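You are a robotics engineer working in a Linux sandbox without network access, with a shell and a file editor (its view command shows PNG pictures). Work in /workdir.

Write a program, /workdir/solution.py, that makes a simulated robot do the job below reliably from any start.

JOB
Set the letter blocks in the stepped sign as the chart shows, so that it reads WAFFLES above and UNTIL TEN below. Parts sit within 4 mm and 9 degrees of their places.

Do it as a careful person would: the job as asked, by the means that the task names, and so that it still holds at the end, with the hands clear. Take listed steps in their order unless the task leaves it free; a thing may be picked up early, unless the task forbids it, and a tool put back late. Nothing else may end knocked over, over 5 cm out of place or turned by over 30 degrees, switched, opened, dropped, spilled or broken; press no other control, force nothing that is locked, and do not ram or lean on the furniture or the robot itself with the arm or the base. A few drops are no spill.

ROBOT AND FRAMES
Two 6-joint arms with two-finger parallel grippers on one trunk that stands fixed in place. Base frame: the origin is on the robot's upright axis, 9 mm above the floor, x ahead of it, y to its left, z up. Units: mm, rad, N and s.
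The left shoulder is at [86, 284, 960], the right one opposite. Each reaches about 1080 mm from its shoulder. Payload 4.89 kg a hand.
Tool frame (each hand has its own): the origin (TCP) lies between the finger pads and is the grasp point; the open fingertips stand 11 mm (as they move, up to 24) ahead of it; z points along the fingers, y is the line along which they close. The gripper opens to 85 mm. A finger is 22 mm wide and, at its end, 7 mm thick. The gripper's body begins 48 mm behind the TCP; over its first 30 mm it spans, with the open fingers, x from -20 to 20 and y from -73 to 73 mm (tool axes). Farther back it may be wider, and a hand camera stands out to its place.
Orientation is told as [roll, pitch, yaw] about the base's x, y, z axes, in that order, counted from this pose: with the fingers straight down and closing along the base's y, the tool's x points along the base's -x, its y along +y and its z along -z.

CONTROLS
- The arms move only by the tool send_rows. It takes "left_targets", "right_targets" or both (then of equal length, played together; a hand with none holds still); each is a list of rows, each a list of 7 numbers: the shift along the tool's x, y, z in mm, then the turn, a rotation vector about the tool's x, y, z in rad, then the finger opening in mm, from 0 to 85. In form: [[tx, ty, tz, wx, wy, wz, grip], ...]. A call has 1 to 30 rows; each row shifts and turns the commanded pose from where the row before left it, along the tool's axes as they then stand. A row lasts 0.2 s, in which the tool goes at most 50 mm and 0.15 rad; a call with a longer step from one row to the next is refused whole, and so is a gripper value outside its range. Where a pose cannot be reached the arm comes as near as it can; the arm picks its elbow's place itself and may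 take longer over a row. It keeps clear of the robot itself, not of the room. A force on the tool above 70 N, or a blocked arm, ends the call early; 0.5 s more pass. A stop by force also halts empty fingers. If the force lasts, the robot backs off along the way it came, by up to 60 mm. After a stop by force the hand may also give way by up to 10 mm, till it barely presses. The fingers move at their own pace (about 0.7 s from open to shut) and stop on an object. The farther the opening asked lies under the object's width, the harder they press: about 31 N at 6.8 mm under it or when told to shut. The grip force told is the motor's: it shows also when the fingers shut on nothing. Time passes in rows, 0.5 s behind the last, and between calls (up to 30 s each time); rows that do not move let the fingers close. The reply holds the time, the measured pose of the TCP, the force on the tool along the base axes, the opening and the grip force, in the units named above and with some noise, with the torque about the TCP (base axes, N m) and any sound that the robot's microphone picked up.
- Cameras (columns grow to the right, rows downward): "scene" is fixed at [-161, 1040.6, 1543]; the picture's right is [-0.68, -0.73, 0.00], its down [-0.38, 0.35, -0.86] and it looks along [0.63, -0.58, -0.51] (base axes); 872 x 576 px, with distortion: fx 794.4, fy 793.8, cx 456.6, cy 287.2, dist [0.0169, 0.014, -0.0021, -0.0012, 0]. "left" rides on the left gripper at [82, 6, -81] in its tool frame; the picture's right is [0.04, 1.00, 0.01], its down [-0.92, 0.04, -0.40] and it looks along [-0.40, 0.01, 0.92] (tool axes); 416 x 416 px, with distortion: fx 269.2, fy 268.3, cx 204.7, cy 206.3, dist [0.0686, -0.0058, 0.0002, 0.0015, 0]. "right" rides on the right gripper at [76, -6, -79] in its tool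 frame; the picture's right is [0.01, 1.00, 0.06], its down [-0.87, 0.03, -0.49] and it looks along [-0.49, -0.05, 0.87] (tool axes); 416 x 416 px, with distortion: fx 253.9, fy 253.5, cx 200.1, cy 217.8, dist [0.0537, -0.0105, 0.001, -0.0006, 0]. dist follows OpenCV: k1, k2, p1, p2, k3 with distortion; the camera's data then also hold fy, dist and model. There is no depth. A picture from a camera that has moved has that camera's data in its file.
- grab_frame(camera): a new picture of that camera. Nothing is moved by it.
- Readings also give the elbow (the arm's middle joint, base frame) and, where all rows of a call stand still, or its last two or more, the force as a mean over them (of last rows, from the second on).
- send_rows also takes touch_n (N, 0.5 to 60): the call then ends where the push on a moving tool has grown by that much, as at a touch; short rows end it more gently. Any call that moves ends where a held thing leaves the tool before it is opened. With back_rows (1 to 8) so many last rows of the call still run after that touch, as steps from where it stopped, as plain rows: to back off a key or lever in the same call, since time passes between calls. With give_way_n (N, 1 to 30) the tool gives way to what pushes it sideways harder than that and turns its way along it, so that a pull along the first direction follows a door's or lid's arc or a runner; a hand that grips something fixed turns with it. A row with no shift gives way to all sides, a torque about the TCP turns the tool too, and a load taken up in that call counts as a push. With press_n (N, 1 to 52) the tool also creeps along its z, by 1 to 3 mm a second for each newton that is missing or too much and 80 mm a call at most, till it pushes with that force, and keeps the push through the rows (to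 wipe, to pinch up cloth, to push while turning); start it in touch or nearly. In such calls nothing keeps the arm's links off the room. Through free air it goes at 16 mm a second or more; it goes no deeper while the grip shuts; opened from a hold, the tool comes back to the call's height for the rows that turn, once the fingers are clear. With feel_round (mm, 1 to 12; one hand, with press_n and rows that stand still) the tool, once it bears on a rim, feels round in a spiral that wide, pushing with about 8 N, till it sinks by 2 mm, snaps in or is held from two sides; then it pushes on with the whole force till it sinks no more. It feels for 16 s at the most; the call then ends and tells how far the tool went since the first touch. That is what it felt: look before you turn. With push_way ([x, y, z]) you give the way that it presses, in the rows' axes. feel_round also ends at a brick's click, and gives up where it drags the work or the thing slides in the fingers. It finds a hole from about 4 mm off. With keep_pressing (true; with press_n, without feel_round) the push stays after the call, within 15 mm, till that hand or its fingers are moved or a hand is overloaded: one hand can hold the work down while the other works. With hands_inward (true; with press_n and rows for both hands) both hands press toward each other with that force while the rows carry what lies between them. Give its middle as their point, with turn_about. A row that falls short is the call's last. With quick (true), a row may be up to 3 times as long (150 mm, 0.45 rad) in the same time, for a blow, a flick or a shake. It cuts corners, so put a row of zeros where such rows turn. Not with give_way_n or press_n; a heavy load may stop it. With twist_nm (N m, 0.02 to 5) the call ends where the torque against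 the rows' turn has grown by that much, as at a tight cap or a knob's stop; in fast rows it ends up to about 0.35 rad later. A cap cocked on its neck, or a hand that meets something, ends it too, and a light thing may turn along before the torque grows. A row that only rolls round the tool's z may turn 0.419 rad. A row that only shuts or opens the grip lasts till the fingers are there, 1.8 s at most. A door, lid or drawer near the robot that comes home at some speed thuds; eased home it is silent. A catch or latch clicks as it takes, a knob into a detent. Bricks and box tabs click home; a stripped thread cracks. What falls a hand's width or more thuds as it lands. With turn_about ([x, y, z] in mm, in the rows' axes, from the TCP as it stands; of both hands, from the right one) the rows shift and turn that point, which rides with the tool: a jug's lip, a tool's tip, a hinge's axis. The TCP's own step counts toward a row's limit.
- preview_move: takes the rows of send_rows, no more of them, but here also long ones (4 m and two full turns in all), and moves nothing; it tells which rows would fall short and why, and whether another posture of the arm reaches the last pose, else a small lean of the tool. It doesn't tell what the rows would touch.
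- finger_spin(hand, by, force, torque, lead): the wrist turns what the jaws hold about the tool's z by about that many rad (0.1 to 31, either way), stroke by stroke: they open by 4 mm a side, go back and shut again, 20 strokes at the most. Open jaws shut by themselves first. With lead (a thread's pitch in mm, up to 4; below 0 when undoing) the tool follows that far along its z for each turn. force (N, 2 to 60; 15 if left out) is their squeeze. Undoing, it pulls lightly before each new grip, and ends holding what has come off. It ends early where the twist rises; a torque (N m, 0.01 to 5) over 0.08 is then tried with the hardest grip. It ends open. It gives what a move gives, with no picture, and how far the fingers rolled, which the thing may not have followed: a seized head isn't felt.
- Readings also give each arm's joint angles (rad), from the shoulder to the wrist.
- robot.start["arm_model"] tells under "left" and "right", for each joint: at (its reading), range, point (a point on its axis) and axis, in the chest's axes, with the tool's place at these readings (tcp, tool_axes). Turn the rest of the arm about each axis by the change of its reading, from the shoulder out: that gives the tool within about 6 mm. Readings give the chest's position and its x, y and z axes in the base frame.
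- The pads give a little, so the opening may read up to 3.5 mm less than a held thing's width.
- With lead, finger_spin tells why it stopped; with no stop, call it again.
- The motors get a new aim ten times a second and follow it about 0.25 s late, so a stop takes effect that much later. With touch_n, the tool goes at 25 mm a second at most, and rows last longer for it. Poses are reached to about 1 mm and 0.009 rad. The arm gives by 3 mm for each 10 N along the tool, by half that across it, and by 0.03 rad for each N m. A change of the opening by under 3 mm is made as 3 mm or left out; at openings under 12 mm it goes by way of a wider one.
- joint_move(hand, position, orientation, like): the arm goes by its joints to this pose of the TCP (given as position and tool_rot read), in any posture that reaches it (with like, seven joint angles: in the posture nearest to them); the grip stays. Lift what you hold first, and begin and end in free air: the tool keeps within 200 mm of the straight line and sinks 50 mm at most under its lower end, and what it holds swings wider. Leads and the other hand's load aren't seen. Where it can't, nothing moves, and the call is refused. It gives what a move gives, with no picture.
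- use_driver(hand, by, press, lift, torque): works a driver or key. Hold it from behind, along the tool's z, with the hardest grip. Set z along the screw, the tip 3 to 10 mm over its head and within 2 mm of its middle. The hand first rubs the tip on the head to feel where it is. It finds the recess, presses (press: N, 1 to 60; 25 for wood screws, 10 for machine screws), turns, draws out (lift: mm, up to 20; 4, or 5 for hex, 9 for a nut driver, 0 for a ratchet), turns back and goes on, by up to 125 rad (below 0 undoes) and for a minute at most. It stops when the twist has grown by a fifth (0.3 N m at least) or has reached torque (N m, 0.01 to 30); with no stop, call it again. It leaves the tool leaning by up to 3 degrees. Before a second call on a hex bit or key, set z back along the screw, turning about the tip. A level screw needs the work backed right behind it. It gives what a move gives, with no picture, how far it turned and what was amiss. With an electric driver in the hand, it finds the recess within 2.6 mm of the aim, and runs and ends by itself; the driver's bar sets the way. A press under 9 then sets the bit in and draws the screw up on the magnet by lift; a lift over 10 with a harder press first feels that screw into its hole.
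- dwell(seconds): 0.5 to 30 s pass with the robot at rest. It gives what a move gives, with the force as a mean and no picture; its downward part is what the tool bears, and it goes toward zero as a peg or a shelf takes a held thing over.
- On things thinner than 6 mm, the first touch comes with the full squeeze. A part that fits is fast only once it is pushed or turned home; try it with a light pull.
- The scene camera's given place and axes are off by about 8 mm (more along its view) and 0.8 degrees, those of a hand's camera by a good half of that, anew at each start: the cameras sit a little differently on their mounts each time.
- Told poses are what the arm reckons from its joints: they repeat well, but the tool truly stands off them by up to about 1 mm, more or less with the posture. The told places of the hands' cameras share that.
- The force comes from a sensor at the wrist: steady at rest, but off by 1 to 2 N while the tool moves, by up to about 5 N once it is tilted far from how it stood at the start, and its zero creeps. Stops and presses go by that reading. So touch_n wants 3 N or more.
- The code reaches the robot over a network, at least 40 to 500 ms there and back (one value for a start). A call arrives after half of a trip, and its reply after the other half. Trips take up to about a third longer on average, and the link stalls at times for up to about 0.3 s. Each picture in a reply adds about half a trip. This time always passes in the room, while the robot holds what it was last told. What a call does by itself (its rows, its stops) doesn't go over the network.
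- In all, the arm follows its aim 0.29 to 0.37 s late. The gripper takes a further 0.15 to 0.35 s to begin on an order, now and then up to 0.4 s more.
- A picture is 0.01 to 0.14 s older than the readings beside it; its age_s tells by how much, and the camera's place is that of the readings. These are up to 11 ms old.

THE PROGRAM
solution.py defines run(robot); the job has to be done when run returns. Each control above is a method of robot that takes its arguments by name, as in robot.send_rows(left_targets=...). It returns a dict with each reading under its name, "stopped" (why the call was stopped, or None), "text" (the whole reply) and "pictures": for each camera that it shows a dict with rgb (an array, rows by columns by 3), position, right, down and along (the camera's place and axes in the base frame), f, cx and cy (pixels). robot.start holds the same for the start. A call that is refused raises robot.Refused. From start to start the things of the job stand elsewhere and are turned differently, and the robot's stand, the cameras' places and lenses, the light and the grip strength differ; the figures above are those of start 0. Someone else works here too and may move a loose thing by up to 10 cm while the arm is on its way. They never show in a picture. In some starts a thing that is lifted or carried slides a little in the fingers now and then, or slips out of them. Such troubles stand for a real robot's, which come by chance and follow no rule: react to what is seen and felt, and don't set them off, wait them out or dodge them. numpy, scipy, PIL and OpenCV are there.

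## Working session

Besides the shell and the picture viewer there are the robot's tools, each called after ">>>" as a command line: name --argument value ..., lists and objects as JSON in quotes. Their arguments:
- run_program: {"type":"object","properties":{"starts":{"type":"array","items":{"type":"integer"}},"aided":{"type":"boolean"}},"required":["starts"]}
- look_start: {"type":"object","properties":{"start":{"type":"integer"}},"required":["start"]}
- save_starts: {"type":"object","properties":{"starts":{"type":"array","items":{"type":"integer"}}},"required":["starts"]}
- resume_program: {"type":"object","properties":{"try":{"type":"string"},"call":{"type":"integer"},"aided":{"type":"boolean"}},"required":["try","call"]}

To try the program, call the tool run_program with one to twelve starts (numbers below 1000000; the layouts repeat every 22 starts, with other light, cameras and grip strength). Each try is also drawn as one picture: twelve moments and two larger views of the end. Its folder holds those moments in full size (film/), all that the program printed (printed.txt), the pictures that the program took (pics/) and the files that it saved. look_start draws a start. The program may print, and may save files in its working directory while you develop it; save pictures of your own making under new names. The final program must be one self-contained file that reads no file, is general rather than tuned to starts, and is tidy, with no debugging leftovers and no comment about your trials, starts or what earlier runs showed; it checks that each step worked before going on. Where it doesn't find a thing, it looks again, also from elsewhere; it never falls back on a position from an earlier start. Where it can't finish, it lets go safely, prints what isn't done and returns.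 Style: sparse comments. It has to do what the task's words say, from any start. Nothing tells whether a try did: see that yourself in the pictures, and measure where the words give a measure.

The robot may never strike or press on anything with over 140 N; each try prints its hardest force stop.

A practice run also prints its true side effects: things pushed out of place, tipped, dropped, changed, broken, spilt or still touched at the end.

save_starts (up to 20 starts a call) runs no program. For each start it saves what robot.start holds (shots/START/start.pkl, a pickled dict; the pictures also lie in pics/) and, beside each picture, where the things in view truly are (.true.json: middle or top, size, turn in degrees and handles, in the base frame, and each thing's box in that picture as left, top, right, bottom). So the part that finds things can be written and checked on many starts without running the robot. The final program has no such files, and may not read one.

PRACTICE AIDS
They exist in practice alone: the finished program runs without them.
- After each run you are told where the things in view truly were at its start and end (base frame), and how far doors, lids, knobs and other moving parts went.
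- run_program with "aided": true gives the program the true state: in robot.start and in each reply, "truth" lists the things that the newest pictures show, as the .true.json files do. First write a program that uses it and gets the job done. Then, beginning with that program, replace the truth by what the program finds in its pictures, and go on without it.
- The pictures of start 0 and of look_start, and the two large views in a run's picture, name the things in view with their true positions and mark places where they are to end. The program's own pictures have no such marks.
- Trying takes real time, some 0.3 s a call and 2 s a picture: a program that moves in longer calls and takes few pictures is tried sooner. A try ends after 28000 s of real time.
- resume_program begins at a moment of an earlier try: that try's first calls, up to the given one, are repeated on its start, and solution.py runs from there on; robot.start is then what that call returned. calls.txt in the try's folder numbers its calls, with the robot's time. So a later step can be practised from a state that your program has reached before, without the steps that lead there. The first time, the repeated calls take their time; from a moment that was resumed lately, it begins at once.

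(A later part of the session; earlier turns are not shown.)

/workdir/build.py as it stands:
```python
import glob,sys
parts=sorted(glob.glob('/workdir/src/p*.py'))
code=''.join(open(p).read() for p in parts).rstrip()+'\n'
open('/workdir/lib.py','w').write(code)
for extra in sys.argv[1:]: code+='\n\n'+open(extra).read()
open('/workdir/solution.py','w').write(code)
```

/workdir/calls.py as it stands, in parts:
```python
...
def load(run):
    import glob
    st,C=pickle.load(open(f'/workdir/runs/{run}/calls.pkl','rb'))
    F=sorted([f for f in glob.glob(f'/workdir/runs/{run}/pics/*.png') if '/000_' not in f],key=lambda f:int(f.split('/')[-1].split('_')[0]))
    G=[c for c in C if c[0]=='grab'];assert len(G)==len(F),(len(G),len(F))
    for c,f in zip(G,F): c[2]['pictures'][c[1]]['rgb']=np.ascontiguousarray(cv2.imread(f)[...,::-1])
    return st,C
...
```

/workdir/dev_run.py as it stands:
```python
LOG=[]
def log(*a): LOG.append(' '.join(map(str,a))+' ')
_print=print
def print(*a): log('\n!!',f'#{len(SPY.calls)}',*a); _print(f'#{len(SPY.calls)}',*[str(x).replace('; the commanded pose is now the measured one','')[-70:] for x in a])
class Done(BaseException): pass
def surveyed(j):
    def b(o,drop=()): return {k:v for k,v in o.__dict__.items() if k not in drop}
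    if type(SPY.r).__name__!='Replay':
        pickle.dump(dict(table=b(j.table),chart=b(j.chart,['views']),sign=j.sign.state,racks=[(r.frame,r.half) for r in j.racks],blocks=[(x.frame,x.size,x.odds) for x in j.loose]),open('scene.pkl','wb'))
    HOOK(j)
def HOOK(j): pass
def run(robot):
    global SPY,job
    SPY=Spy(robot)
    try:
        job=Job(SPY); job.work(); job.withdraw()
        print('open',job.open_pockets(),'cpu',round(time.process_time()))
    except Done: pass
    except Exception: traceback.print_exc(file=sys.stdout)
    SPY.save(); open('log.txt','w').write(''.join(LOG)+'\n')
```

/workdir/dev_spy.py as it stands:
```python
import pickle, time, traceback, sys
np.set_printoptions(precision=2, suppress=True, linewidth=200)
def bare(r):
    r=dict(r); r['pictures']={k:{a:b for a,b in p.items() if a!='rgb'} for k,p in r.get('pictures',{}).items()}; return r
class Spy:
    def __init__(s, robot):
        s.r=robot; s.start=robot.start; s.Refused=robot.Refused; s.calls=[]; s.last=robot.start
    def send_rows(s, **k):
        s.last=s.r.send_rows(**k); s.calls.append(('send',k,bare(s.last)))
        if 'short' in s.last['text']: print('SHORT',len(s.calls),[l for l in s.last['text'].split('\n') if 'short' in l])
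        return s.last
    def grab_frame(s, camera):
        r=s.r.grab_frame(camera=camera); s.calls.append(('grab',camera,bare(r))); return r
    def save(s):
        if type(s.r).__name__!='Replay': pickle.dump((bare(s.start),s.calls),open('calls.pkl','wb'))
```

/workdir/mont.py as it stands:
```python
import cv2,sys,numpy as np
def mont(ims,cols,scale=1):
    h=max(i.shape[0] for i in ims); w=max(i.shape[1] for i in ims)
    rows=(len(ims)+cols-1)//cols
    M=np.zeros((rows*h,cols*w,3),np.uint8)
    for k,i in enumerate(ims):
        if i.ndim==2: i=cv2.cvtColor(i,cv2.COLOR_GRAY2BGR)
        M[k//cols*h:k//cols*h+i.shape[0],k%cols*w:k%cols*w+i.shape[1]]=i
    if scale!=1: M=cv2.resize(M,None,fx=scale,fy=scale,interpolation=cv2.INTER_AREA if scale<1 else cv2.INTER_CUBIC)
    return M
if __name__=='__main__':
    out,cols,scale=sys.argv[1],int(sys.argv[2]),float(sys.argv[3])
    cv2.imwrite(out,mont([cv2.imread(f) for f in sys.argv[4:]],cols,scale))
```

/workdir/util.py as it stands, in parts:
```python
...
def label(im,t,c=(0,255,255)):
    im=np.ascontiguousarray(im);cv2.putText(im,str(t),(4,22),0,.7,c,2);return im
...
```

```bash
cd /workdir && cat > fp.py <<'E'
"""montage of a final-build run's pictures: python3 fp.py RUN a b [step] | list"""
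import sys,glob,json
from util import *
run=sys.argv[1]
T={int(l.split()[0]):float(l.split()[1]) for l in open(f'runs/{run}/calls.txt')}
F={int(f.split('/')[-1].split('_')[0]):f for f in glob.glob(f'runs/{run}/pics/*.png') if '/000_' not in f}
if ',' in sys.argv[2]: N=[int(x) for x in sys.argv[2].split(',') if x]
else: N=[n for n in sorted(F) if int(sys.argv[2])<=n<=int(sys.argv[3])][::int(sys.argv[4]) if len(sys.argv)>4 else 1]
ims=[label(cv2.imread(F[n]),f"{n}{F[n].split('_')[-1][0]} {T[n]:.0f}s") for n in N]
k=len(ims);print(k)
cv2.imwrite('tmp/m.png',mont(ims,min(k,4 if k<13 else 6 if k<31 else 8),2 if k<3 else 1 if k<13 else .66 if k<31 else .5))
E
python3 fp.py 028_start2009 100 260
```

```text
59
```

View /workdir/tmp/m.png

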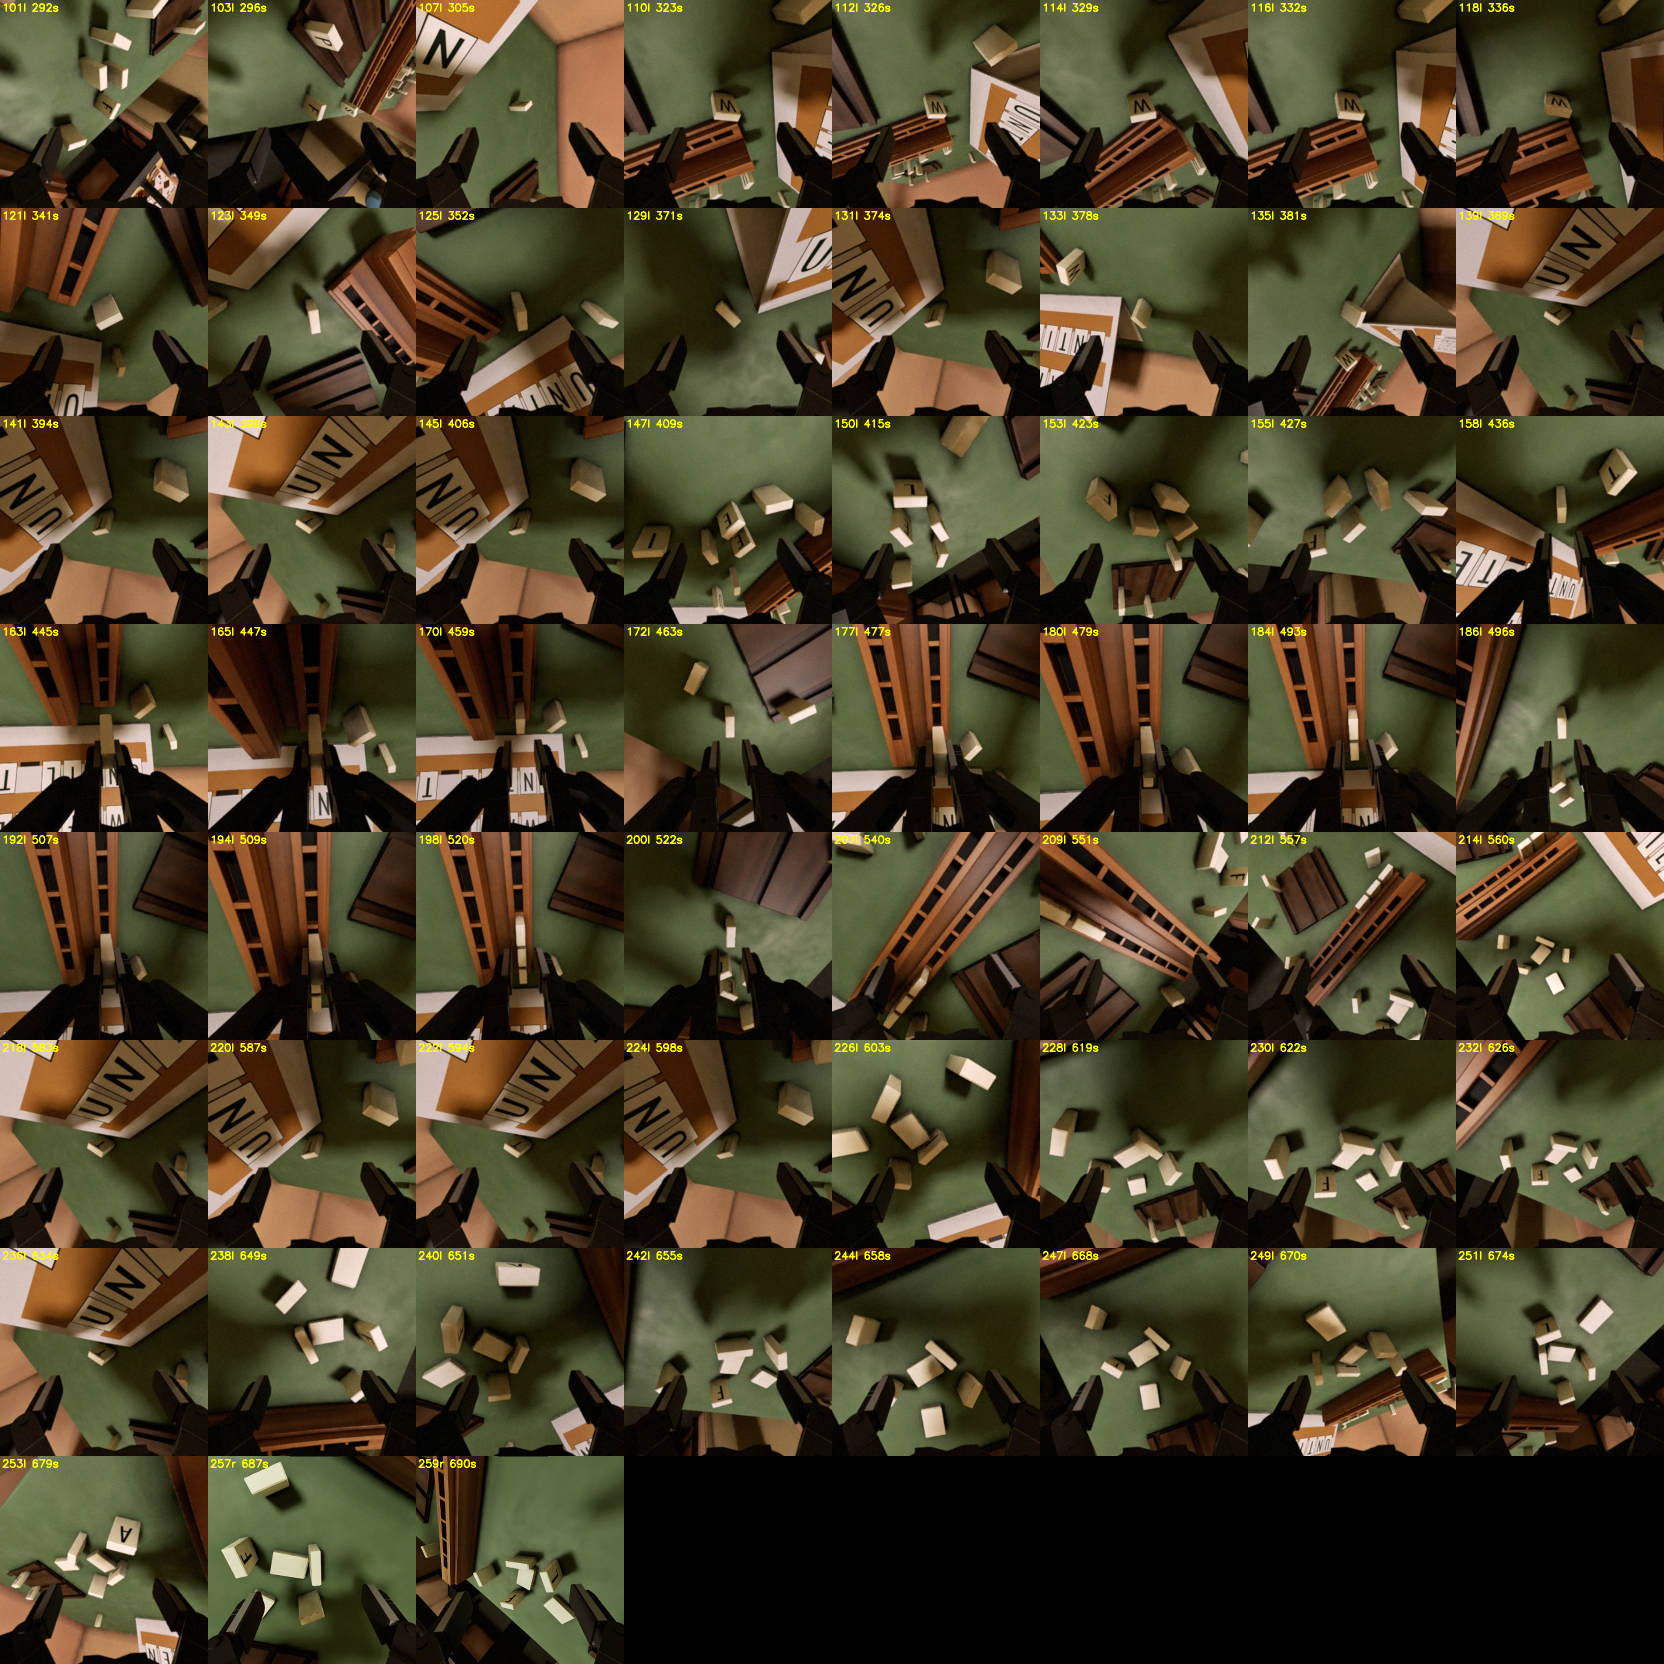

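```bash
cd /workdir && awk '$2>1380{print;exit}' runs/028_start2009/calls.txt;awk '$2>1918{print;exit}' runs/028_start2009/calls.txt; awk '$2>2372{print;exit}' runs/028_start2009/calls.txt; awk '$2>3248{print;exit}' runs/028_start2009/calls.txt; python3 fp.py 028_start2009 520 960 3
```

```text
553 1381.9 s send_rows
746 1925.0 s send_rows
910 2372.2 s send_rows
1244 3248.4 s send_rows
58
```

View /workdir/tmp/m.png

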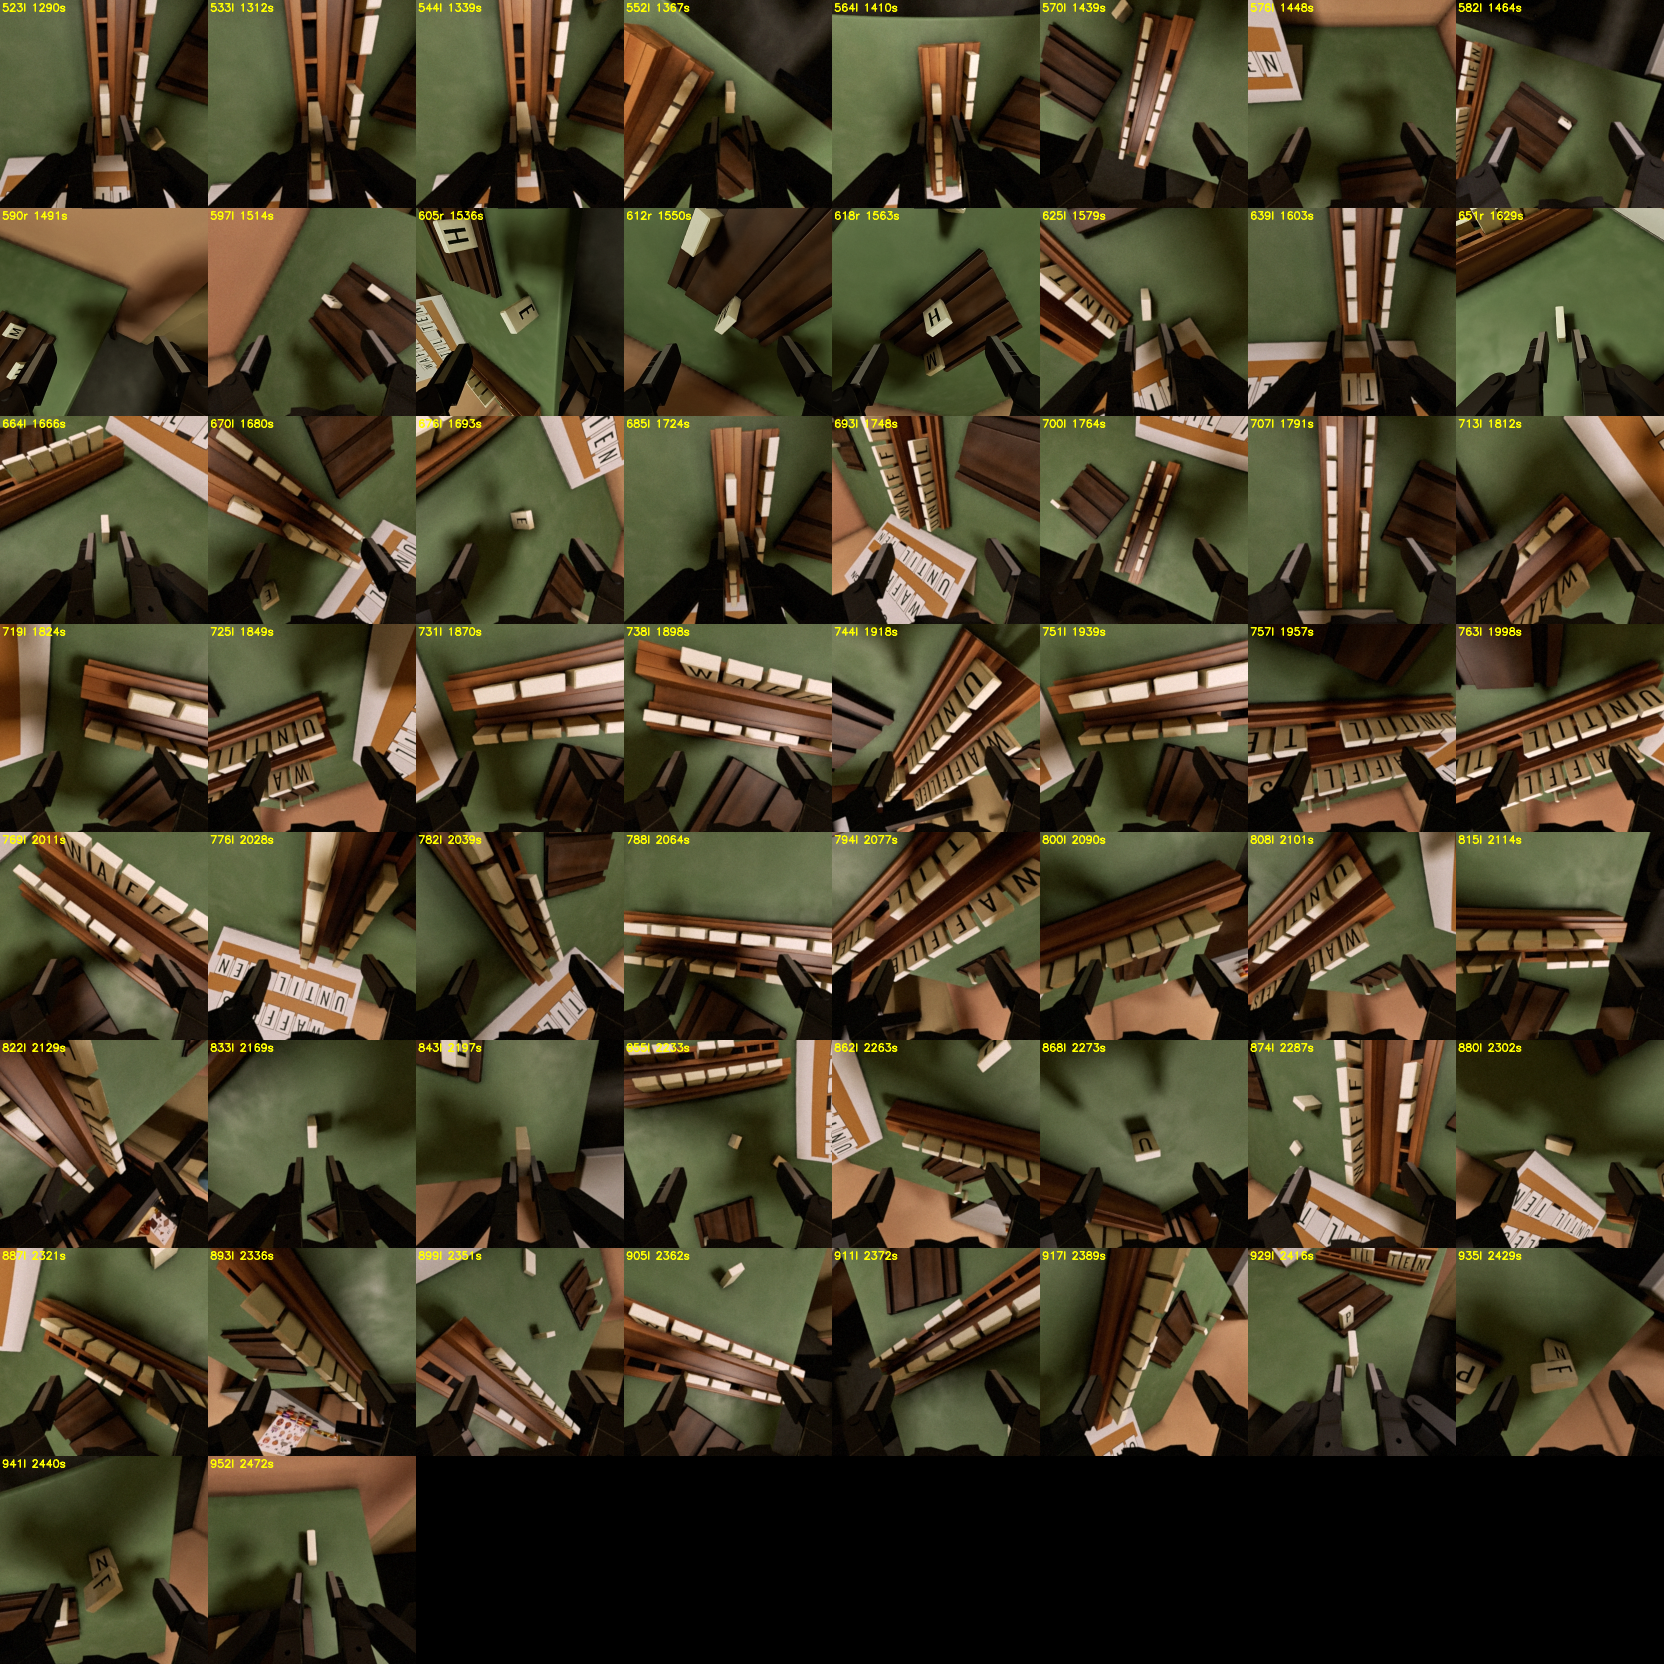

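```bash
cd /workdir && cat src/p2_view.py src/p4_sign.py; cat dev_survey.py
```

```text
# ---------------------------------------------------------------- pictures

def chroma(rgb):
    """Redness, blueness, and a greenness that warm and cool light leave nearly alone."""
    logs = np.log(cv2.GaussianBlur(rgb.astype(np.float32), (0, 0), 0.7) + 8)
    red, blue = logs[..., 0] - logs[..., 1], logs[..., 2] - logs[..., 1]
    return np.dstack([red, blue, -0.72 * red - 0.28 * blue])


class Camera:
    """What is learnt about one camera: how it really sits, and how it shows colours."""

    def __init__(self):
        self.correction = np.zeros(6)
        self.table = self.white = self.rays = None

    @staticmethod
    def mount(correction):
        return pose(correction[:3], turn(correction[3:]))

    def learn_colours(self, views):
        """The table's colour is the greenest that is common in the middle of the robot's reach."""
        lit = [view.clear & (view.rgb[..., 1] > 40) for view in views]
        images = (np.dstack([chroma(view.rgb), view.rgb, view.ground(AHEAD[2])]) for view in views)
        colours, rgb, ground = np.hsplit(np.vstack([image[mask][::5] for image, mask in zip(images, lit)]), 3)
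        distances = norm(ground - AHEAD)
        ahead = colours[distances < max(300, np.percentile(distances, 10))]
        green = ahead[:, 2] - ahead[:, 0]
        self.table = np.median(ahead[green > np.percentile(green, 80) - 0.08], 0)
        pale = (colours[:, 2] < self.table[2] - 0.05) & (colours[:, 0] - colours[:, 1] < 0.4) & (rgb.max(1) < 250)
        light = rgb[pale].min(1)
        self.white = np.median(colours[pale][light >= np.percentile(light, 90)], 0) if pale.any() else np.zeros(3)
        self.white[2] = min(self.white[2], self.table[2] - 0.07)


class View:
    """One picture, with maps of where it shows table, wood and pale things."""

    def __init__(self, picture, camera, tool, gap):
        self.camera, self.tool = camera, tool
        self.rgb = np.asarray(picture["rgb"])
        self.size = np.array(self.rgb.shape[1::-1])
        left, _, right = np.linalg.svd(np.array([picture[key] for key in ("right", "down", "along")], float).T)
        self.told = pose(picture["position"], left @ right)
        self.focal = np.array([picture["f"], picture.get("fy", picture["f"])])
        self.centre = np.array([picture["cx"], picture["cy"]])
        self.dist = np.array(picture.get("dist", np.zeros(5)), float)
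        self.frame = self.told @ camera.mount(camera.correction)
        self.clear = ~self.finger_mask(gap)
        if camera.table is None:
            camera.learn_colours([self])
        self.refresh()

    def finger_mask(self, gap):
        mask = np.zeros(self.rgb.shape[:2], np.uint8)
        spare = 1.0 if self.camera.correction.any() else 7.0
        balls = finger_balls(gap)
        shell = unit(np.vstack([CORNERS, np.eye(3), -np.eye(3)]))
        for ball in balls[balls[:, 2] > -45]:
            self.paint(mask, apply(self.tool, ball[:3] + shell * (ball[3] + spare)))
        self.paint(mask, Box.between(self.tool, (-20, -73, -78), (20, 73, -48)).corners(spare + 2))
        return ndimage.binary_closing(np.pad(mask, 6, "edge"), iterations=5)[6:-6, 6:-6]

    def refresh(self):
        """Takes over what has been learnt about the camera."""
        camera = self.camera
        self.frame = self.told @ camera.mount(camera.correction)
        colours = chroma(self.rgb)
        red, blue, green = np.moveaxis(colours - camera.white.astype(np.float32), -1, 0)
        margin = float((camera.white - camera.table) @ (0.24, 0.34, 0))
        warmth = ((colours - camera.table) @ (1, 0.25, 0) - margin).astype(np.float32)
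        light = self.rgb.astype(np.float32)
        table = ramp(warmth, 0.02, -0.02) * ramp(red, 0.14, 0.08) * ramp(blue, 0.08, 0) * ramp(light.max(2), 235, 205)
        plain = (table > 0.9) & self.clear
        light /= np.median(light[plain].mean(1)) if plain.any() else 80.0
        blue_light = light[..., 2] / np.float32(np.exp(camera.white[1]))
        unlettered = cv2.morphologyEx(blue_light, cv2.MORPH_CLOSE, np.ones((7, 7))) + 0.01
        brown = (1 - table) * ramp(5 * green + 0.5 * np.log(unlettered), -0.3, -0.7)
        pale = cv2.morphologyEx((1 - table - brown) * ramp(unlettered, 0.2, 0.8), cv2.MORPH_OPEN, np.ones((3, 3)))
        paper = (1 - table) * ramp(red - blue, 0.35, 0.2) * ramp(light.mean(2), 0.8, 1.2)
        wood = ramp(red, 0.17, 0.27) * ramp(light[..., 0], 0.7, 1.1)
        self.green, self.brown, self.pale, self.paper, self.wood = table, brown, pale, paper, wood
        # In the shade, blocks take on the table's colour.
        self.bare = cv2.erode(table * ramp(colours[..., 1] - camera.table[1], -0.36, -0.12).clip(0.25), np.ones((3, 3)))

    @property
    def eye(self):
        return self.frame[:3, 3]

    def pixels(self, local):
        """Pixels of points given in the camera's own frame."""
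        depth = np.maximum(local[..., 2], 1.0)
        x, y = np.clip(local[..., 0] / depth, -9, 9), np.clip(local[..., 1] / depth, -9, 9)
        k1, k2, p1, p2, k3 = self.dist
        r = np.minimum(x * x + y * y, 2.0)
        gain = 1 + r * (k1 + r * (k2 + r * k3))
        return np.stack([x * gain + 2 * p1 * x * y + p2 * (r + 2 * x * x),
                         y * gain + 2 * p2 * x * y + p1 * (r + 2 * y * y)], -1) * self.focal + self.centre

    def project(self, points, frame=None):
        frame = self.frame if frame is None else frame
        return self.pixels((points - frame[:3, 3]) @ frame[:3, :3])

    def shows(self, pixels, border=2):
        """Whether pixels lie in the picture and off the fingers."""
        inside = ((pixels >= border) & (pixels <= self.size - 1 - border)).all(-1)
        index = np.clip(np.rint(pixels), 0, self.size - 1).astype(int)
        return inside & self.clear[index[..., 1], index[..., 0]]

    def ground(self, height):
        """The point at this height that each pixel looks at."""
        if self.camera.rays is None:
            pixels = grid(*map(np.arange, self.size)).reshape(*self.size, 2).swapaxes(0, 1)
            flat = cv2.undistortPoints(((pixels - self.centre) / self.focal).reshape(-1, 1, 2), np.eye(3), self.dist)
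            self.camera.rays = np.dstack([flat.reshape(pixels.shape), np.ones(pixels.shape[:2])])
        rays = self.camera.rays @ self.frame[:3, :3].T
        return self.eye + rays * (height - self.eye[2]) / np.minimum(rays[..., 2:], -1e-3)

    def paint(self, image, points, value=1):
        """Fills the outline of a convex thing."""
        outline = cv2.convexHull(np.rint(self.project(points) * 8).astype(np.int32))
        cv2.fillConvexPoly(image, outline, value, shift=3)

    def grain(self):
        """A map of the way that edges run, as the cosine and sine of twice its angle; weak where there are none."""
        logs = np.log(self.rgb.astype(np.float32) + 15)
        x, y = (cv2.Sobel(logs, -1, *order) for order in ((1, 0), (0, 1)))
        sums = np.dstack([part.sum(2) for part in (y * y - x * x, -2 * x * y, x * x + y * y)])
        sums = cv2.GaussianBlur(sums, (0, 0), 1.5)
        return sums[..., :2] / (sums[..., 2:] + 0.3)

    def at(self, image, points):
        """A map's values at points in space, and whether each point is in view."""
        pixels = self.project(points)
        return sample(image, pixels), self.shows(pixels)


def sample(image, pixels):
    flat = pixels.reshape(-1, 2).astype(np.float32)
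    padded = np.zeros((len(flat) // 1024 + 1, 1024, 2), np.float32)
    padded.reshape(-1, 2)[:len(flat)] = flat
    values = cv2.remap(np.asarray(image, np.float32), padded, None, cv2.INTER_LINEAR)
    return values.reshape((-1,) + image.shape[2:])[:len(flat)].reshape(pixels.shape[:-1] + image.shape[2:])


class Edges:
    """Points on a thing's edges, matched to the edges in one picture.

    Where falling is set, the picture has to get darker to the left of the edge's way, seen from above.
    """

    def __init__(self, view, frame, points, ways, reach, falling=None, blockers=(), image=None):
        world = apply(frame, points)
        pixels = view.project(world)
        tangents = unit(view.project(world + ways @ frame[:3, :3].T) - pixels)
        normals = tangents[:, ::-1] * [1, -1]
        usable = view.shows(pixels, reach + 3) & ~hidden(blockers, view.eye, world, 1.0)
        offsets = np.arange(-reach - 1, reach + 1.01, 0.5)
        strip = (pixels[:, None, None] + offsets[:, None, None] * normals[:, None, None]
                 + np.array([-1.2, 0, 1.2])[:, None] * tangents[:, None, None])
        profile = sample(view.rgb if image is None else image, strip).mean(2)
        change = profile[:, 2:] - profile[:, :-2]
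        strength = norm(change) + 2 * np.abs(change @ [-0.72, 1, -0.28])
        if falling is not None:
            strength *= ~falling[:, None] | (change.sum(-1) < 0)
        before, here, after = strength[:, :-2], strength[:, 1:-1], strength[:, 2:]
        offsets = offsets[2:-2]
        peaks = here * ((here > before) & (here >= after))
        pick = np.arange(len(points)), np.argmax(np.sqrt(peaks) * np.exp(-0.7 * (offsets / reach) ** 2), 1)
        bend = np.minimum(before - 2 * here + after, -1e-6)[pick]
        shift = offsets[pick[1]] + np.clip(0.25 * (before - after)[pick] / bend, -0.25, 0.25)
        weights = ramp(peaks[pick] / (profile.mean((1, 2)) + 30), 0.06, 0.25)
        keep = usable & (weights > 0)
        self.view, self.sought = view, int(usable.sum())
        self.points, self.normals, self.weights = points[keep], normals[keep], weights[keep]
        self.found = (pixels + shift[:, None] * normals)[keep]

    def misfit(self, frame, camera_frame=None):
        pixels = self.view.project(apply(frame, self.points), camera_frame)
        return ((pixels - self.found) * self.normals).sum(1)

    def residuals(self, frame, camera_frame=None, width=0.6):
        """Misfits in units of their spread, with outliers damped."""
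        misfit = self.misfit(frame, camera_frame)
        return np.sign(misfit) * np.sqrt(self.weights * np.log1p((misfit / width) ** 2))

    def support(self, frame):
        return float(np.sum(np.abs(self.misfit(frame)) < 1.0)) / max(self.sought, 1)


def along_edges(segments, spacing, trim):
    """Points along line segments, clear of their ends, and the segments' ways."""
    points, ways = [np.zeros((0, 3))], [np.zeros((0, 3))]
    for start, end in np.asarray(segments, float):
        length = norm(end - start)
        steps = np.linspace(trim, length - trim, max(2, int(length / spacing)))
        points.append(start + steps[:, None] * unit(end - start))
        ways.append(np.tile(unit(end - start), (len(steps), 1)))
    return np.vstack(points), np.vstack(ways)


def rectangle(centre, half):
    corners = np.asarray(centre) + np.array([(-1, -1, 0), (1, -1, 0), (1, 1, 0), (-1, 1, 0)]) * [*half, 0]
    return list(zip(corners, np.roll(corners, -1, 0)))


# ---------------------------------------------------------------- the sign

POCKETS = [(letter, np.array([(index - (len(line) - 1) / 2) * PITCH, y, z]))
           for line, y, z in zip(LINES, ROW_Y, ROW_Z) for index, letter in enumerate(line)]
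MOUTHS = np.array([mouth for _, mouth in POCKETS])


class Sign:
    """The stepped sign; its state is (x, y, z of its foot, yaw, scale)."""

    RIMS = along_edges([side for mouth in MOUTHS for side in rectangle(mouth, POCKET[:2] / 2)], 4.5, 3)
    RAILS = along_edges([side for y, z in zip(ROW_Y, ROW_Z) for side in rectangle((0, y, z), (179.6, 15.9))], 8, 4)
    HOLES = MOUTHS[:, None] + grid((-13, 0, 13), (-3, 3), [0])
    WOOD = np.vstack([(MOUTHS[:, None] + grid((-PITCH / 2, PITCH / 2), [0], [0])).reshape(-1, 3),
                      (MOUTHS[:, None] + grid([0], (-11.5, 11.5), [0])).reshape(-1, 3),
                      grid((-174, -160, -146, 146, 160, 174), (ROW_Y[1] - 3, ROW_Y[1] + 3), ROW_Z[1:])])
    AROUND = np.vstack([grid(np.linspace(-170, 170, 8), [-56], [7]), grid(np.linspace(-170, 170, 8), [56], [45]),
                        grid((-186, 186), ROW_Y[:1], (7, 26)), grid((-186, 186), ROW_Y[1:], (7, 62))])

    def __init__(self, state):
        self.state = np.array(state, float)

    @property
    def frame(self):
        return flat_pose(*self.state[:4])

    @property
    def scale(self):
        return self.state[4]

    def boxes(self):
        return [Box.between(self.frame, *(np.array(part) * self.scale)) for part in SIGN_PARTS]

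    def walls(self):
        """The sign's solid parts, with a slot for each row of pockets."""
        parts = [SIGN_PARTS[0], SIGN_PARTS[2]]
        for ((left, front, low), (right, back, high)), y in zip(SIGN_PARTS[1::2], ROW_Y):
            parts += [((left, front, low), (right, y - POCKET[1] / 2, high)),
                      ((left, y + POCKET[1] / 2, low), (right, back, high))]
        return [Box.between(self.frame, *(np.array(part) * self.scale)) for part in parts]

    def mouths(self):
        return apply(self.frame, MOUTHS * self.scale)

    def seat(self, index):
        """The pose of a block that stands in this pocket."""
        return self.frame @ pose((MOUTHS[index] + (BLOCK[2] / 2 - POCKET[2]) * Z) * self.scale)

    @staticmethod
    def open_to(view, frame, points):
        """Whether points of the sign are not behind its own high step."""
        eye = apply(inverse(frame), [view.eye])[0]
        return ~hidden([Box.between(pose(), *part) for part in SIGN_PARTS[2:]], eye, points, -0.2)

    @classmethod
    def scorer(cls, views, blockers, filled=()):
        """A function that tells how well states of the sign fit the colours in these views."""
        holes = np.delete(cls.HOLES, list(filled), 0).reshape(-1, 3)
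        tops = cls.HOLES[list(filled)].reshape(-1, 3) + (BLOCK[2] - POCKET[2]) * Z
        maps = []
        for view in views:
            free = np.ones(view.clear.shape, np.uint8)
            for box in blockers:
                view.paint(free, box.corners(), 0)
            red = view.rgb[..., 0].astype(np.float32)
            woody = cv2.dilate(view.wood, np.ones((41, 41))) * (1 - view.green) * free
            share = red / (cv2.dilate(red * (view.wood > 0.3), np.ones((41, 41))) + 1)
            maps += [(view, woody * ramp(share, 0.65, 0.35), holes, 1 - len(filled) / len(POCKETS)),
                     (view, view.pale * free, tops, len(filled) / len(POCKETS)),
                     (view, view.wood * free * ramp(share, 0.45, 0.8), cls.WOOD, 1.5),
                     (view, view.green * free, cls.AROUND, 0.5)]

        def score(rows):
            total, frames = 0.0, scaled(rows)
            for view, image, points, weight in maps:
                values, seen = view.at(image, apply(frames, points))
                seen &= cls.open_to(view, frames[len(frames) // 2], points)
                total = total + weight * ((values - 0.3) * seen).sum(1) / max(len(points), 1)
            return total

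        return score

    @classmethod
    def find(cls, views, table, blockers):
        """The sign that fits these views best, or None if they show too little wood."""
        spots = table.spots(8, 0, 35)
        woody = sum(np.prod(view.at(view.wood, spots), 0) * ~hidden(blockers, view.eye, spots, 8)
                    for view in views)
        spots, woody = spots[woody > 0.5], woody[woody > 0.5]
        if len(spots) < 60:
            return None
        centres, yaws = spots[::len(spots) // 200 + 1], np.arange(0, np.pi, 0.08)
        bars = []
        for yaw in yaws:
            local = np.abs((spots - centres[:, None]) @ turn(yaw * Z)[:, :2])
            bars.append((2.0 * (local < (175, 55)).all(-1) - (local < (215, 95)).all(-1)) @ woody)
        yaw, centre = np.unravel_index(np.argmax(bars), np.shape(bars))
        score, steps = cls.scorer(views, blockers), (3, 3, 3, 0.02, 0.012)
        fits = []
        for way in yaws[yaw] + np.array([0, np.pi]):
            tries = grid(np.arange(-60, 61, 6), np.arange(-48, 49, 6), [table.height],
                         way + np.arange(-0.2, 0.21, 0.04), [0.96])
            tries[:, :2] = tries[:, :2] @ turn(way * Z)[:2, :2].T + centres[centre, :2]
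            for start in tries[np.argsort(-score(tries))[:2]]:
                fits.append(climb(score, cls.counted_off(score, climb(score, start, steps, 1)[0]), steps, 3))
        return cls(max(fits, key=lambda fit: fit[1])[0])

    def nearby(self, views, blockers, filled):
        """The states that fit the colours in these views best, of those to which the sign may have been moved."""
        score, shifts = self.scorer(views, blockers, filled), np.arange(-120, 121, 6)
        groups = [self.state + grid(shifts, shifts, [0], [yaw], [0]) for yaw in np.arange(-0.8, 0.81, 0.05)]
        fits = [climb(score, tries[np.argmax(score(tries))], (3, 3, 0, 0.02, 0), 3) for tries in groups]
        return [state for state, _ in sorted(fits, key=lambda fit: -fit[1])[:4]]

    @staticmethod
    def counted_off(score, state):
        """The best of the states that differ from this one by whole pockets."""
        tries = state + np.outer(np.arange(-4, 5) * PITCH * state[4], (np.cos(state[3]), np.sin(state[3]), 0, 0, 0))
        return tries[np.argmax(score(tries))]

    @classmethod
    def edges(cls, view, reach, blockers, frame):
        points, ways = (np.vstack(pair) for pair in zip(cls.RIMS, cls.RAILS))
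        falling = np.arange(len(points)) < len(cls.RIMS[0])
        keep = cls.open_to(view, frame, points)
        return Edges(view, frame, points[keep], ways[keep], reach, falling[keep], blockers)

    def aligned(self, view):
        """The state near this one that best fits the colours of one view."""
        score = self.scorer([view], ())
        tries = self.state + grid(np.arange(-15, 16, 3), np.arange(-15, 16, 3), (-5, 0, 5), (-0.02, 0, 0.02), [0])
        return climb(score, tries[np.argmax(score(tries))], (1.5, 1.5, 2.5, 0.01, 0), 2)[0]

    @classmethod
    def fitted(cls, view, blockers, spread, reaches, start):
        """The state that fits the edges in one view, and the matched edges."""
        spread, step = np.diag(spread) @ np.eye(4, 5), np.zeros(4)
        for reach in reaches:
            edges = cls.edges(view, reach, blockers, scaled(start + step @ spread))
            step = least_squares(lambda s: np.concatenate(
                [edges.residuals(scaled(start + s @ spread), width=0.3 * reach), s]), step).x
        return start + step @ spread, edges

    def calibrate(self, views):
        """Finds the sign's state and how the cameras sit on their hands, and returns the views that agree."""
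        fits = [self.fitted(view, (), (5, 5, 8, 0.02), (4, 3, 2), self.aligned(view)) for view in views]
        matches = [edges for state, edges in fits if edges.sought > 80 and edges.support(scaled(state)) > 0.55]
        cameras = list(dict.fromkeys(edges.view.camera for edges in matches))
        spread = np.array([4, 4, 5, 0.008, 0.008, 0.008])

        def residuals(values, width):
            mounts = dict(zip(cameras, map(Camera.mount, values[5:].reshape(-1, 6) * spread)))
            parts = [0.4 * edges.residuals(scaled(values[:5]), edges.view.told @ mounts[edges.view.camera], width)
                     for edges in matches]
            return np.concatenate(parts + [values[5:], (values[:5] - self.state) / (30, 30, 15, 1, 0.05)])

        values = np.concatenate([self.state] + [camera.correction / spread for camera in cameras])
        for width in (3.0, 1.0, 0.6):
            values = least_squares(residuals, values, args=(width,), x_scale="jac").x
        self.state = values[:5]
        for camera, correction in zip(cameras, values[5:].reshape(-1, 6) * spread):
            camera.correction = correction
        for view in views:
            view.refresh()
        return [edges.view for edges in matches if edges.support(scaled(self.state)) > 0.5]


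import pickle, time, traceback
np.set_printoptions(precision=3, suppress=True, linewidth=200)
class Spy:
    def __init__(s, robot):
        s.r=robot; s.start=robot.start; s.Refused=robot.Refused; s.log=[]; s.last=robot.start; s.tag=''
    def send_rows(s, **k):
        s.last=s.r.send_rows(**k)
        if s.last['stopped']: print('STOP', s.last['stopped'])
        if 'short' in s.last['text']: print('SHORT',[l for l in s.last['text'].split('\n') if 'short' in l or 'joint angles' in l])
        return s.last
    def grab_frame(s, camera):
        r=s.r.grab_frame(camera=camera); l=s.last
        s.log.append(dict(cam=camera,pic=r['pictures'][camera],truth=r.get('truth'),tag=s.tag,gap=l[camera+'_finger_gap'],time=l['time'],
            tool=pose(l[camera+'_position'],Rotation.from_euler('xyz',l[camera+'_tool_rot']).as_matrix()@FINGERS_DOWN)))
        return r
def run(robot):
    spy=Spy(robot)
    try:
        job=Job(spy); spy.tag='pan'
        job.find_furniture()
        spy.tag='cal'; job.calibrate(); print(job.table.frame[:3,3],job.table.half*2,job.chart.frame[:3,3])
        spy.tag='cover'; job.cover(job.reachable_spots())
        for a in job.arms: job.park(a)
        print(len(job.views),'views', time.process_time())
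    except Exception: traceback.print_exc(file=__import__('sys').stdout)
    pickle.dump(spy.log,open('log.pkl','wb'))
```

```bash
cd /workdir && cp -r src src_bak_028 && cat > dev_stop.py <<'E'
def HOOK(j): raise Done()
E
python3 build.py dev_spy.py dev_run.py dev_stop.py && cat lg2.py snap2.py util.py | head -90
```

```text
import sys,re
L=open(f'/workdir/runs/{sys.argv[1]}/log.txt').read().split('\n')
a=int(sys.argv[2]) if len(sys.argv)>2 else 0;b=int(sys.argv[3]) if len(sys.argv)>3 else 1e9;w=int(sys.argv[4]) if len(sys.argv)>4 else 170
n=0;plain=[]
for l in L:
    m=re.search(r'#(\d+)',l); n=int(m.group(1)) if m else n
    if not a<=n<=b: continue
    l=re.sub(r'held \[[^]]*\] [-0-9.]*','h',l).replace('np.int64','')
    def ask(m):
        s=[float(x) for x in m.group(3).split()]
        return 'A('+','.join(m.group(1).replace('.','').split())+f' {max(s,default=0):.2f})'
    l=re.sub(r'askew \[([^]]*)\] \[([^]]*)\] \[([^]]*)\]',ask,l);l=re.sub(r'sign 0\.[6-9]\d ','',l).replace('Setback: ','')
    l=re.sub(r'( \.\d\d){3,}',' …',l)
    m=re.match(r'#\d+ (\w+) . c[\d.]+ w\d+ t\d+ tw[-\d.]+ (F|\[[^]]*\]) see [\d. ]+h [\d.]+ (in -?[01]\.\d ok 0\.[6-9]\d|cov 0 down -?[012]\.\d see [\d.]+ [\d.]+ 0\.[6-9]\d) $',l)
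    if m: plain.append(m.group(1).replace('None','?')+('!' if 'ok' in l else ''));continue
    if plain: print(' '.join(plain));plain=[]
    print(l[:w])
if plain: print(' '.join(plain))
"""replays runs with their own code and stores snapshots at find_askew"""
from replay import *
import importlib.util,os
def snaps(run,stop=None):
    spec=importlib.util.spec_from_file_location('sol',f'/workdir/runs/{run}/solution.py');m=importlib.util.module_from_spec(spec);spec.loader.exec_module(m)
    rp=Replay(run,stop);m._print=lambda *a:None;S=[]
    def distance(self, points):
        beyond = np.moveaxis(np.abs(self.local(points)) - self.half, -1, 0).copy()
        return np.sqrt(np.sum(np.maximum(beyond, 0) ** 2, 0)) + np.minimum(beyond.max(0), 0)
    m.Box.distance=distance
    import weakref
    oi=m.Block.__init__
    def init(s,*a): oi(s,*a);s.views_read=weakref.WeakSet()
    m.Block.__init__=init
    ol=m.Arm.look
    def look(s):
        v=ol(s);v.call=rp.i-1;v.gap=s.gap;v.name=s.name;return v
    m.Arm.look=look
    def ctx(j):
        return dict(i=rp.i,cams={a.name:(a.camera.correction.copy(),a.camera.table,a.camera.white) for a in j.arms},table=(j.table.frame,j.table.half,j.table.height,j.table.yaw),chart=(j.chart.frame,j.chart.size),
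            sign=j.sign.state.copy(),racks=[(r.frame,r.half) for r in j.racks],loose=[(b.frame.copy(),b.size,b.letter) for b in j.loose],seated={k:(b.frame.copy(),b.size) for k,b in j.seated.items()})
    o=m.Evidence.find_askew
    def f(s,spot,known):
        d=dict(ctx(m.job),kind='askew',spot=spot,known=[(b.frame.copy(),b.size) for b in known],views=[(v.call,v.name,v.tool,v.gap) for v in s.views]);S.append(d)
        r=o(s,spot,known);d['ret']=r and r.frame.copy();return r
    m.Evidence.find_askew=f
    os.chdir('/workdir/tmp')
    try: m.run(rp)
    except End as e: print(run,e,len(S))
    os.chdir('/workdir');pickle.dump(S,open(f'runs/{run}/snaps.pkl','wb'));print(run,rp.i,len(S))
if __name__=='__main__':
    for r in sys.argv[1:]: snaps(r)
import pickle,cv2,numpy as np
from reach import truth
from mont import mont
def proj(p,P):
    R=np.array([p['right'],p['down'],p['along']]);q=(np.asarray(P,float)-p['position'])@R.T
    z=np.maximum(q[...,2],1);x=q[...,0]/z;y=q[...,1]/z;r=x*x+y*y
    k1,k2,p1,p2,k3=p['dist'];r=np.minimum(r,2);k=1+k1*r+k2*r*r
    return np.stack([p['cx']+p['f']*(x*k+2*p1*x*y+p2*(r+2*x*x)),p['cy']+p['fy']*(y*k+p1*(r+2*y*y)+2*p2*x*y)],-1)
def start(s): return pickle.load(open(f'/workdir/shots/{s}/start.pkl','rb'))
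def ortho(p,z,res=4,x=(1500,-100),y=(1300,-900)):
    X,Y=np.meshgrid(np.arange(x[0],x[1],-res),np.arange(y[0],y[1],-res),indexing='ij')
    uv=proj(p,np.stack([X,Y,X*0+z],-1)).astype(np.float32)
    return cv2.remap(p['rgb'][...,::-1],uv[...,0],uv[...,1],cv2.INTER_LINEAR)
def log(run): return pickle.load(open(f'/workdir/runs/{run}/log.pkl','rb'))
def label(im,t,c=(0,255,255)):
    im=np.ascontiguousarray(im);cv2.putText(im,str(t),(4,22),0,.7,c,2);return im
def views(L):
    import lib
    C={'left':lib.Camera(),'right':lib.Camera()}
    V=[lib.View(l['pic'],C[l['cam']],l['tool'],l['gap']) for l in L]
    for v,l in zip(V,L): v.tag=l['tag'];v.name=l['cam']
    for c in C.values():
        c.learn_colours([v for v in V if v.camera is c and v.tag in('','pan','cal')])
    for v in V: v.refresh()
    return V,C
np.set_printoptions(precision=3, suppress=True, linewidth=200)
```

>>> run_program --starts '[2009]' --aided true

```text
start 2009: the program ran to its end; ended at 282 s after 94 calls; force stops 0; side effects: none; picture: runs/029_start2009/film.png
truly, at the start (base frame, mm): stepped sign middle [802.0, 261.0, 771.0], turned -176.0 degrees; letter n block middle [796.0, 598.0, 764.0], turned -46.0 degrees; letter f block middle [641.0, 479.0, 764.0], turned -171.0 degrees; letter s block middle [637.0, 333.0, 764.0], turned -144.0 degrees; letter f block middle [702.0, 67.0, 764.0], turned 130.0 degrees; letter l block middle [865.0, 581.0, 764.0], turned -79.0 degrees; letter w block middle [964.0, 354.0, 764.0], turned 148.0 degrees; letter t block middle [879.0, 127.0, 764.0], turned 33.0 degrees; letter t block middle [1057.0, 438.0, 764.0], turned 27.0 degrees; letter a block middle [702.0, 146.0, 764.0], turned -130.0 degrees; letter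 n block middle [1054.0, -150.0, 764.0], turned 118.0 degrees; letter l block middle [804.0, 33.0, 764.0], turned 49.0 degrees; letter e block middle [776.0, 72.0, 764.0], turned -13.0 degrees; letter i block middle [816.0, -38.0, 764.0], turned -70.0 degrees; letter u block middle [957.0, 130.0, 764.0], turned -126.0 degrees; letter e block middle [750.0, 36.0, 764.0], turned -11.0 degrees
truly, at the end (base frame, mm): stepped sign middle [802.0, 261.0, 771.0], turned -176.0 degrees; letter n block middle [796.0, 598.0, 764.0], turned -46.0 degrees; letter f block middle [641.0, 479.0, 764.0], turned -171.0 degrees; letter s block middle [637.0, 333.0, 764.0], turned -144.0 degrees; letter f block middle [702.0, 67.0, 764.0], turned 130.0 degrees; letter l block middle [865.0, 581.0, 764.0], turned -79.0 degrees; letter w block middle [964.0, 354.0, 764.0], turned 148.0 degrees; letter t block middle [879.0, 127.0, 764.0], turned 33.0 degrees; letter t block middle [1057.0, 438.0, 764.0], turned 27.0 degrees; letter a block middle [702.0, 146.0, 764.0], turned -130.0 degrees; letter n block middle [1054.0, -150.0, 764.0], turned 118.0 degrees; letter l block middle [804.0, 33.0, 764.0], turned 49.0 degrees; letter e block middle [776.0, 72.0, 764.0], turned -13.0 degrees; letter i block middle [816.0, -38.0, 764.0], turned -70.0 degrees; letter u block middle [957.0, 130.0, 764.0], turned -126.0 degrees; letter e block middle [750.0, 36.0, 764.0], turned -11.0 degrees
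```

```bash
cd /workdir && cat runs/029_start2009/log.txt; cat > cmpc.py <<'E'
import sys,glob,json,numpy as np
def L(run): return {int(f.split('/')[-1].split('_')[0]):(f.split('_')[-1][0],json.load(open(f))) for f in glob.glob(f'runs/{run}/pics/*.json') if '/000_' not in f and 'true' not in f}
A,B=L(sys.argv[1]),L(sys.argv[2])
for a,b in list(zip(sorted(A),sorted(B)))[:int(sys.argv[3])]: print(a,A[a][0],A[a][1]['position'],'|',b,B[b][0],B[b][1]['position'])
E
python3 cmpc.py 028_start2009 029_start2009 32; python3 fp.py 028_start2009 1 100
```

```text
cal 10 10 [804.18 261.45 736.77   3.21  96.23] .73 .72 .69 .66 .67 .71 .67 .68 .67 .66 .58 .55 .55 askew [753.  35. 760.] [1.27] [0.81] .74 .52 askew [ 734. -174.  766.] [1.24] [0.84] .71 .55 .73 susp 6 1 40 views ?AEEFFHILLMNPSTTUW 
1 l [516.8, 443.5, 1136.1] | 1 l [516.8, 443.5, 1136.1]
2 r [466.8, -116.2, 1120.9] | 2 r [466.8, -116.2, 1120.9]
4 l [578.0, 452.0, 1148.5] | 4 l [577.3, 452.1, 1148.7]
7 l [583.5, 434.6, 1149.1] | 7 l [584.6, 434.1, 1148.8]
9 r [529.7, -106.3, 1150.1] | 9 r [529.7, -107.0, 1150.5]
12 r [529.3, -129.7, 1149.8] | 12 r [528.9, -129.1, 1149.3]
16 l [738.7, 238.2, 1060.9] | 16 l [737.5, 238.1, 1061.4]
19 l [905.4, 266.5, 986.9] | 19 l [902.9, 263.9, 998.5]
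23 l [815.3, 294.3, 1170.9] | 23 l [815.2, 295.6, 1172.2]
26 l [752.4, 141.7, 973.2] | 26 l [751.5, 141.2, 973.3]
28 l [649.2, 327.6, 946.8] | 29 l [648.9, 327.6, 946.9]
33 r [825.1, 263.6, 1018.6] | 34 r [824.9, 263.8, 1017.5]
37 r [697.7, 265.9, 1000.9] | 38 r [698.4, 266.9, 1001.1]
40 r [638.8, 102.6, 1110.7] | 41 r [639.2, 100.7, 1110.9]
42 r [800.0, 136.1, 1053.4] | 43 r [799.7, 135.5, 1054.0]
45 r [679.6, 140.9, 953.6] | 46 r [679.9, 141.8, 952.4]
48 r [691.4, -170.8, 1072.4] | 49 r [702.6, -125.7, 1072.1]
51 r [793.9, -172.6, 1091.5] | 52 r [795.0, -173.9, 1091.2]
55 l [837.9, 603.3, 1082.8] | 56 l [837.4, 608.0, 1082.0]
59 r [1035.4, -325.6, 1070.3] | 60 r [1036.6, -324.3, 1072.8]
63 l [886.0, 521.0, 1082.8] | 62 r [911.3, 59.8, 1072.5]
65 l [991.8, 38.0, 1081.2] | 66 l [801.1, 527.4, 1081.0]
68 l [735.2, -270.3, 1023.0] | 70 l [596.6, -269.8, 1024.7]
72 l [938.0, 656.5, 1021.3] | 74 l [1024.1, 557.1, 1021.5]
74 l [724.1, -337.1, 956.8] | 78 r [929.4, -364.9, 1028.5]
78 l [870.6, 225.8, 1021.1] | 82 l [940.8, 663.8, 1019.3]
83 r [879.8, -125.0, 935.0] | 86 l [878.5, -56.0, 897.9]
87 l [966.7, 459.7, 891.3] | 89 l [966.6, 537.6, 895.4]
89 l [1006.5, 451.1, 892.4] | 92 l [836.8, 196.5, 895.6]
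91 l [966.3, 538.0, 895.4] | 95 l [1052.2, 294.1, 937.0]
94 l [1007.2, 450.0, 893.5] | 98 l [513.4, 610.4, 895.3]
96 l [704.6, 0.0, 893.2] | 100 l [1051.2, 91.5, 932.2]
33
```

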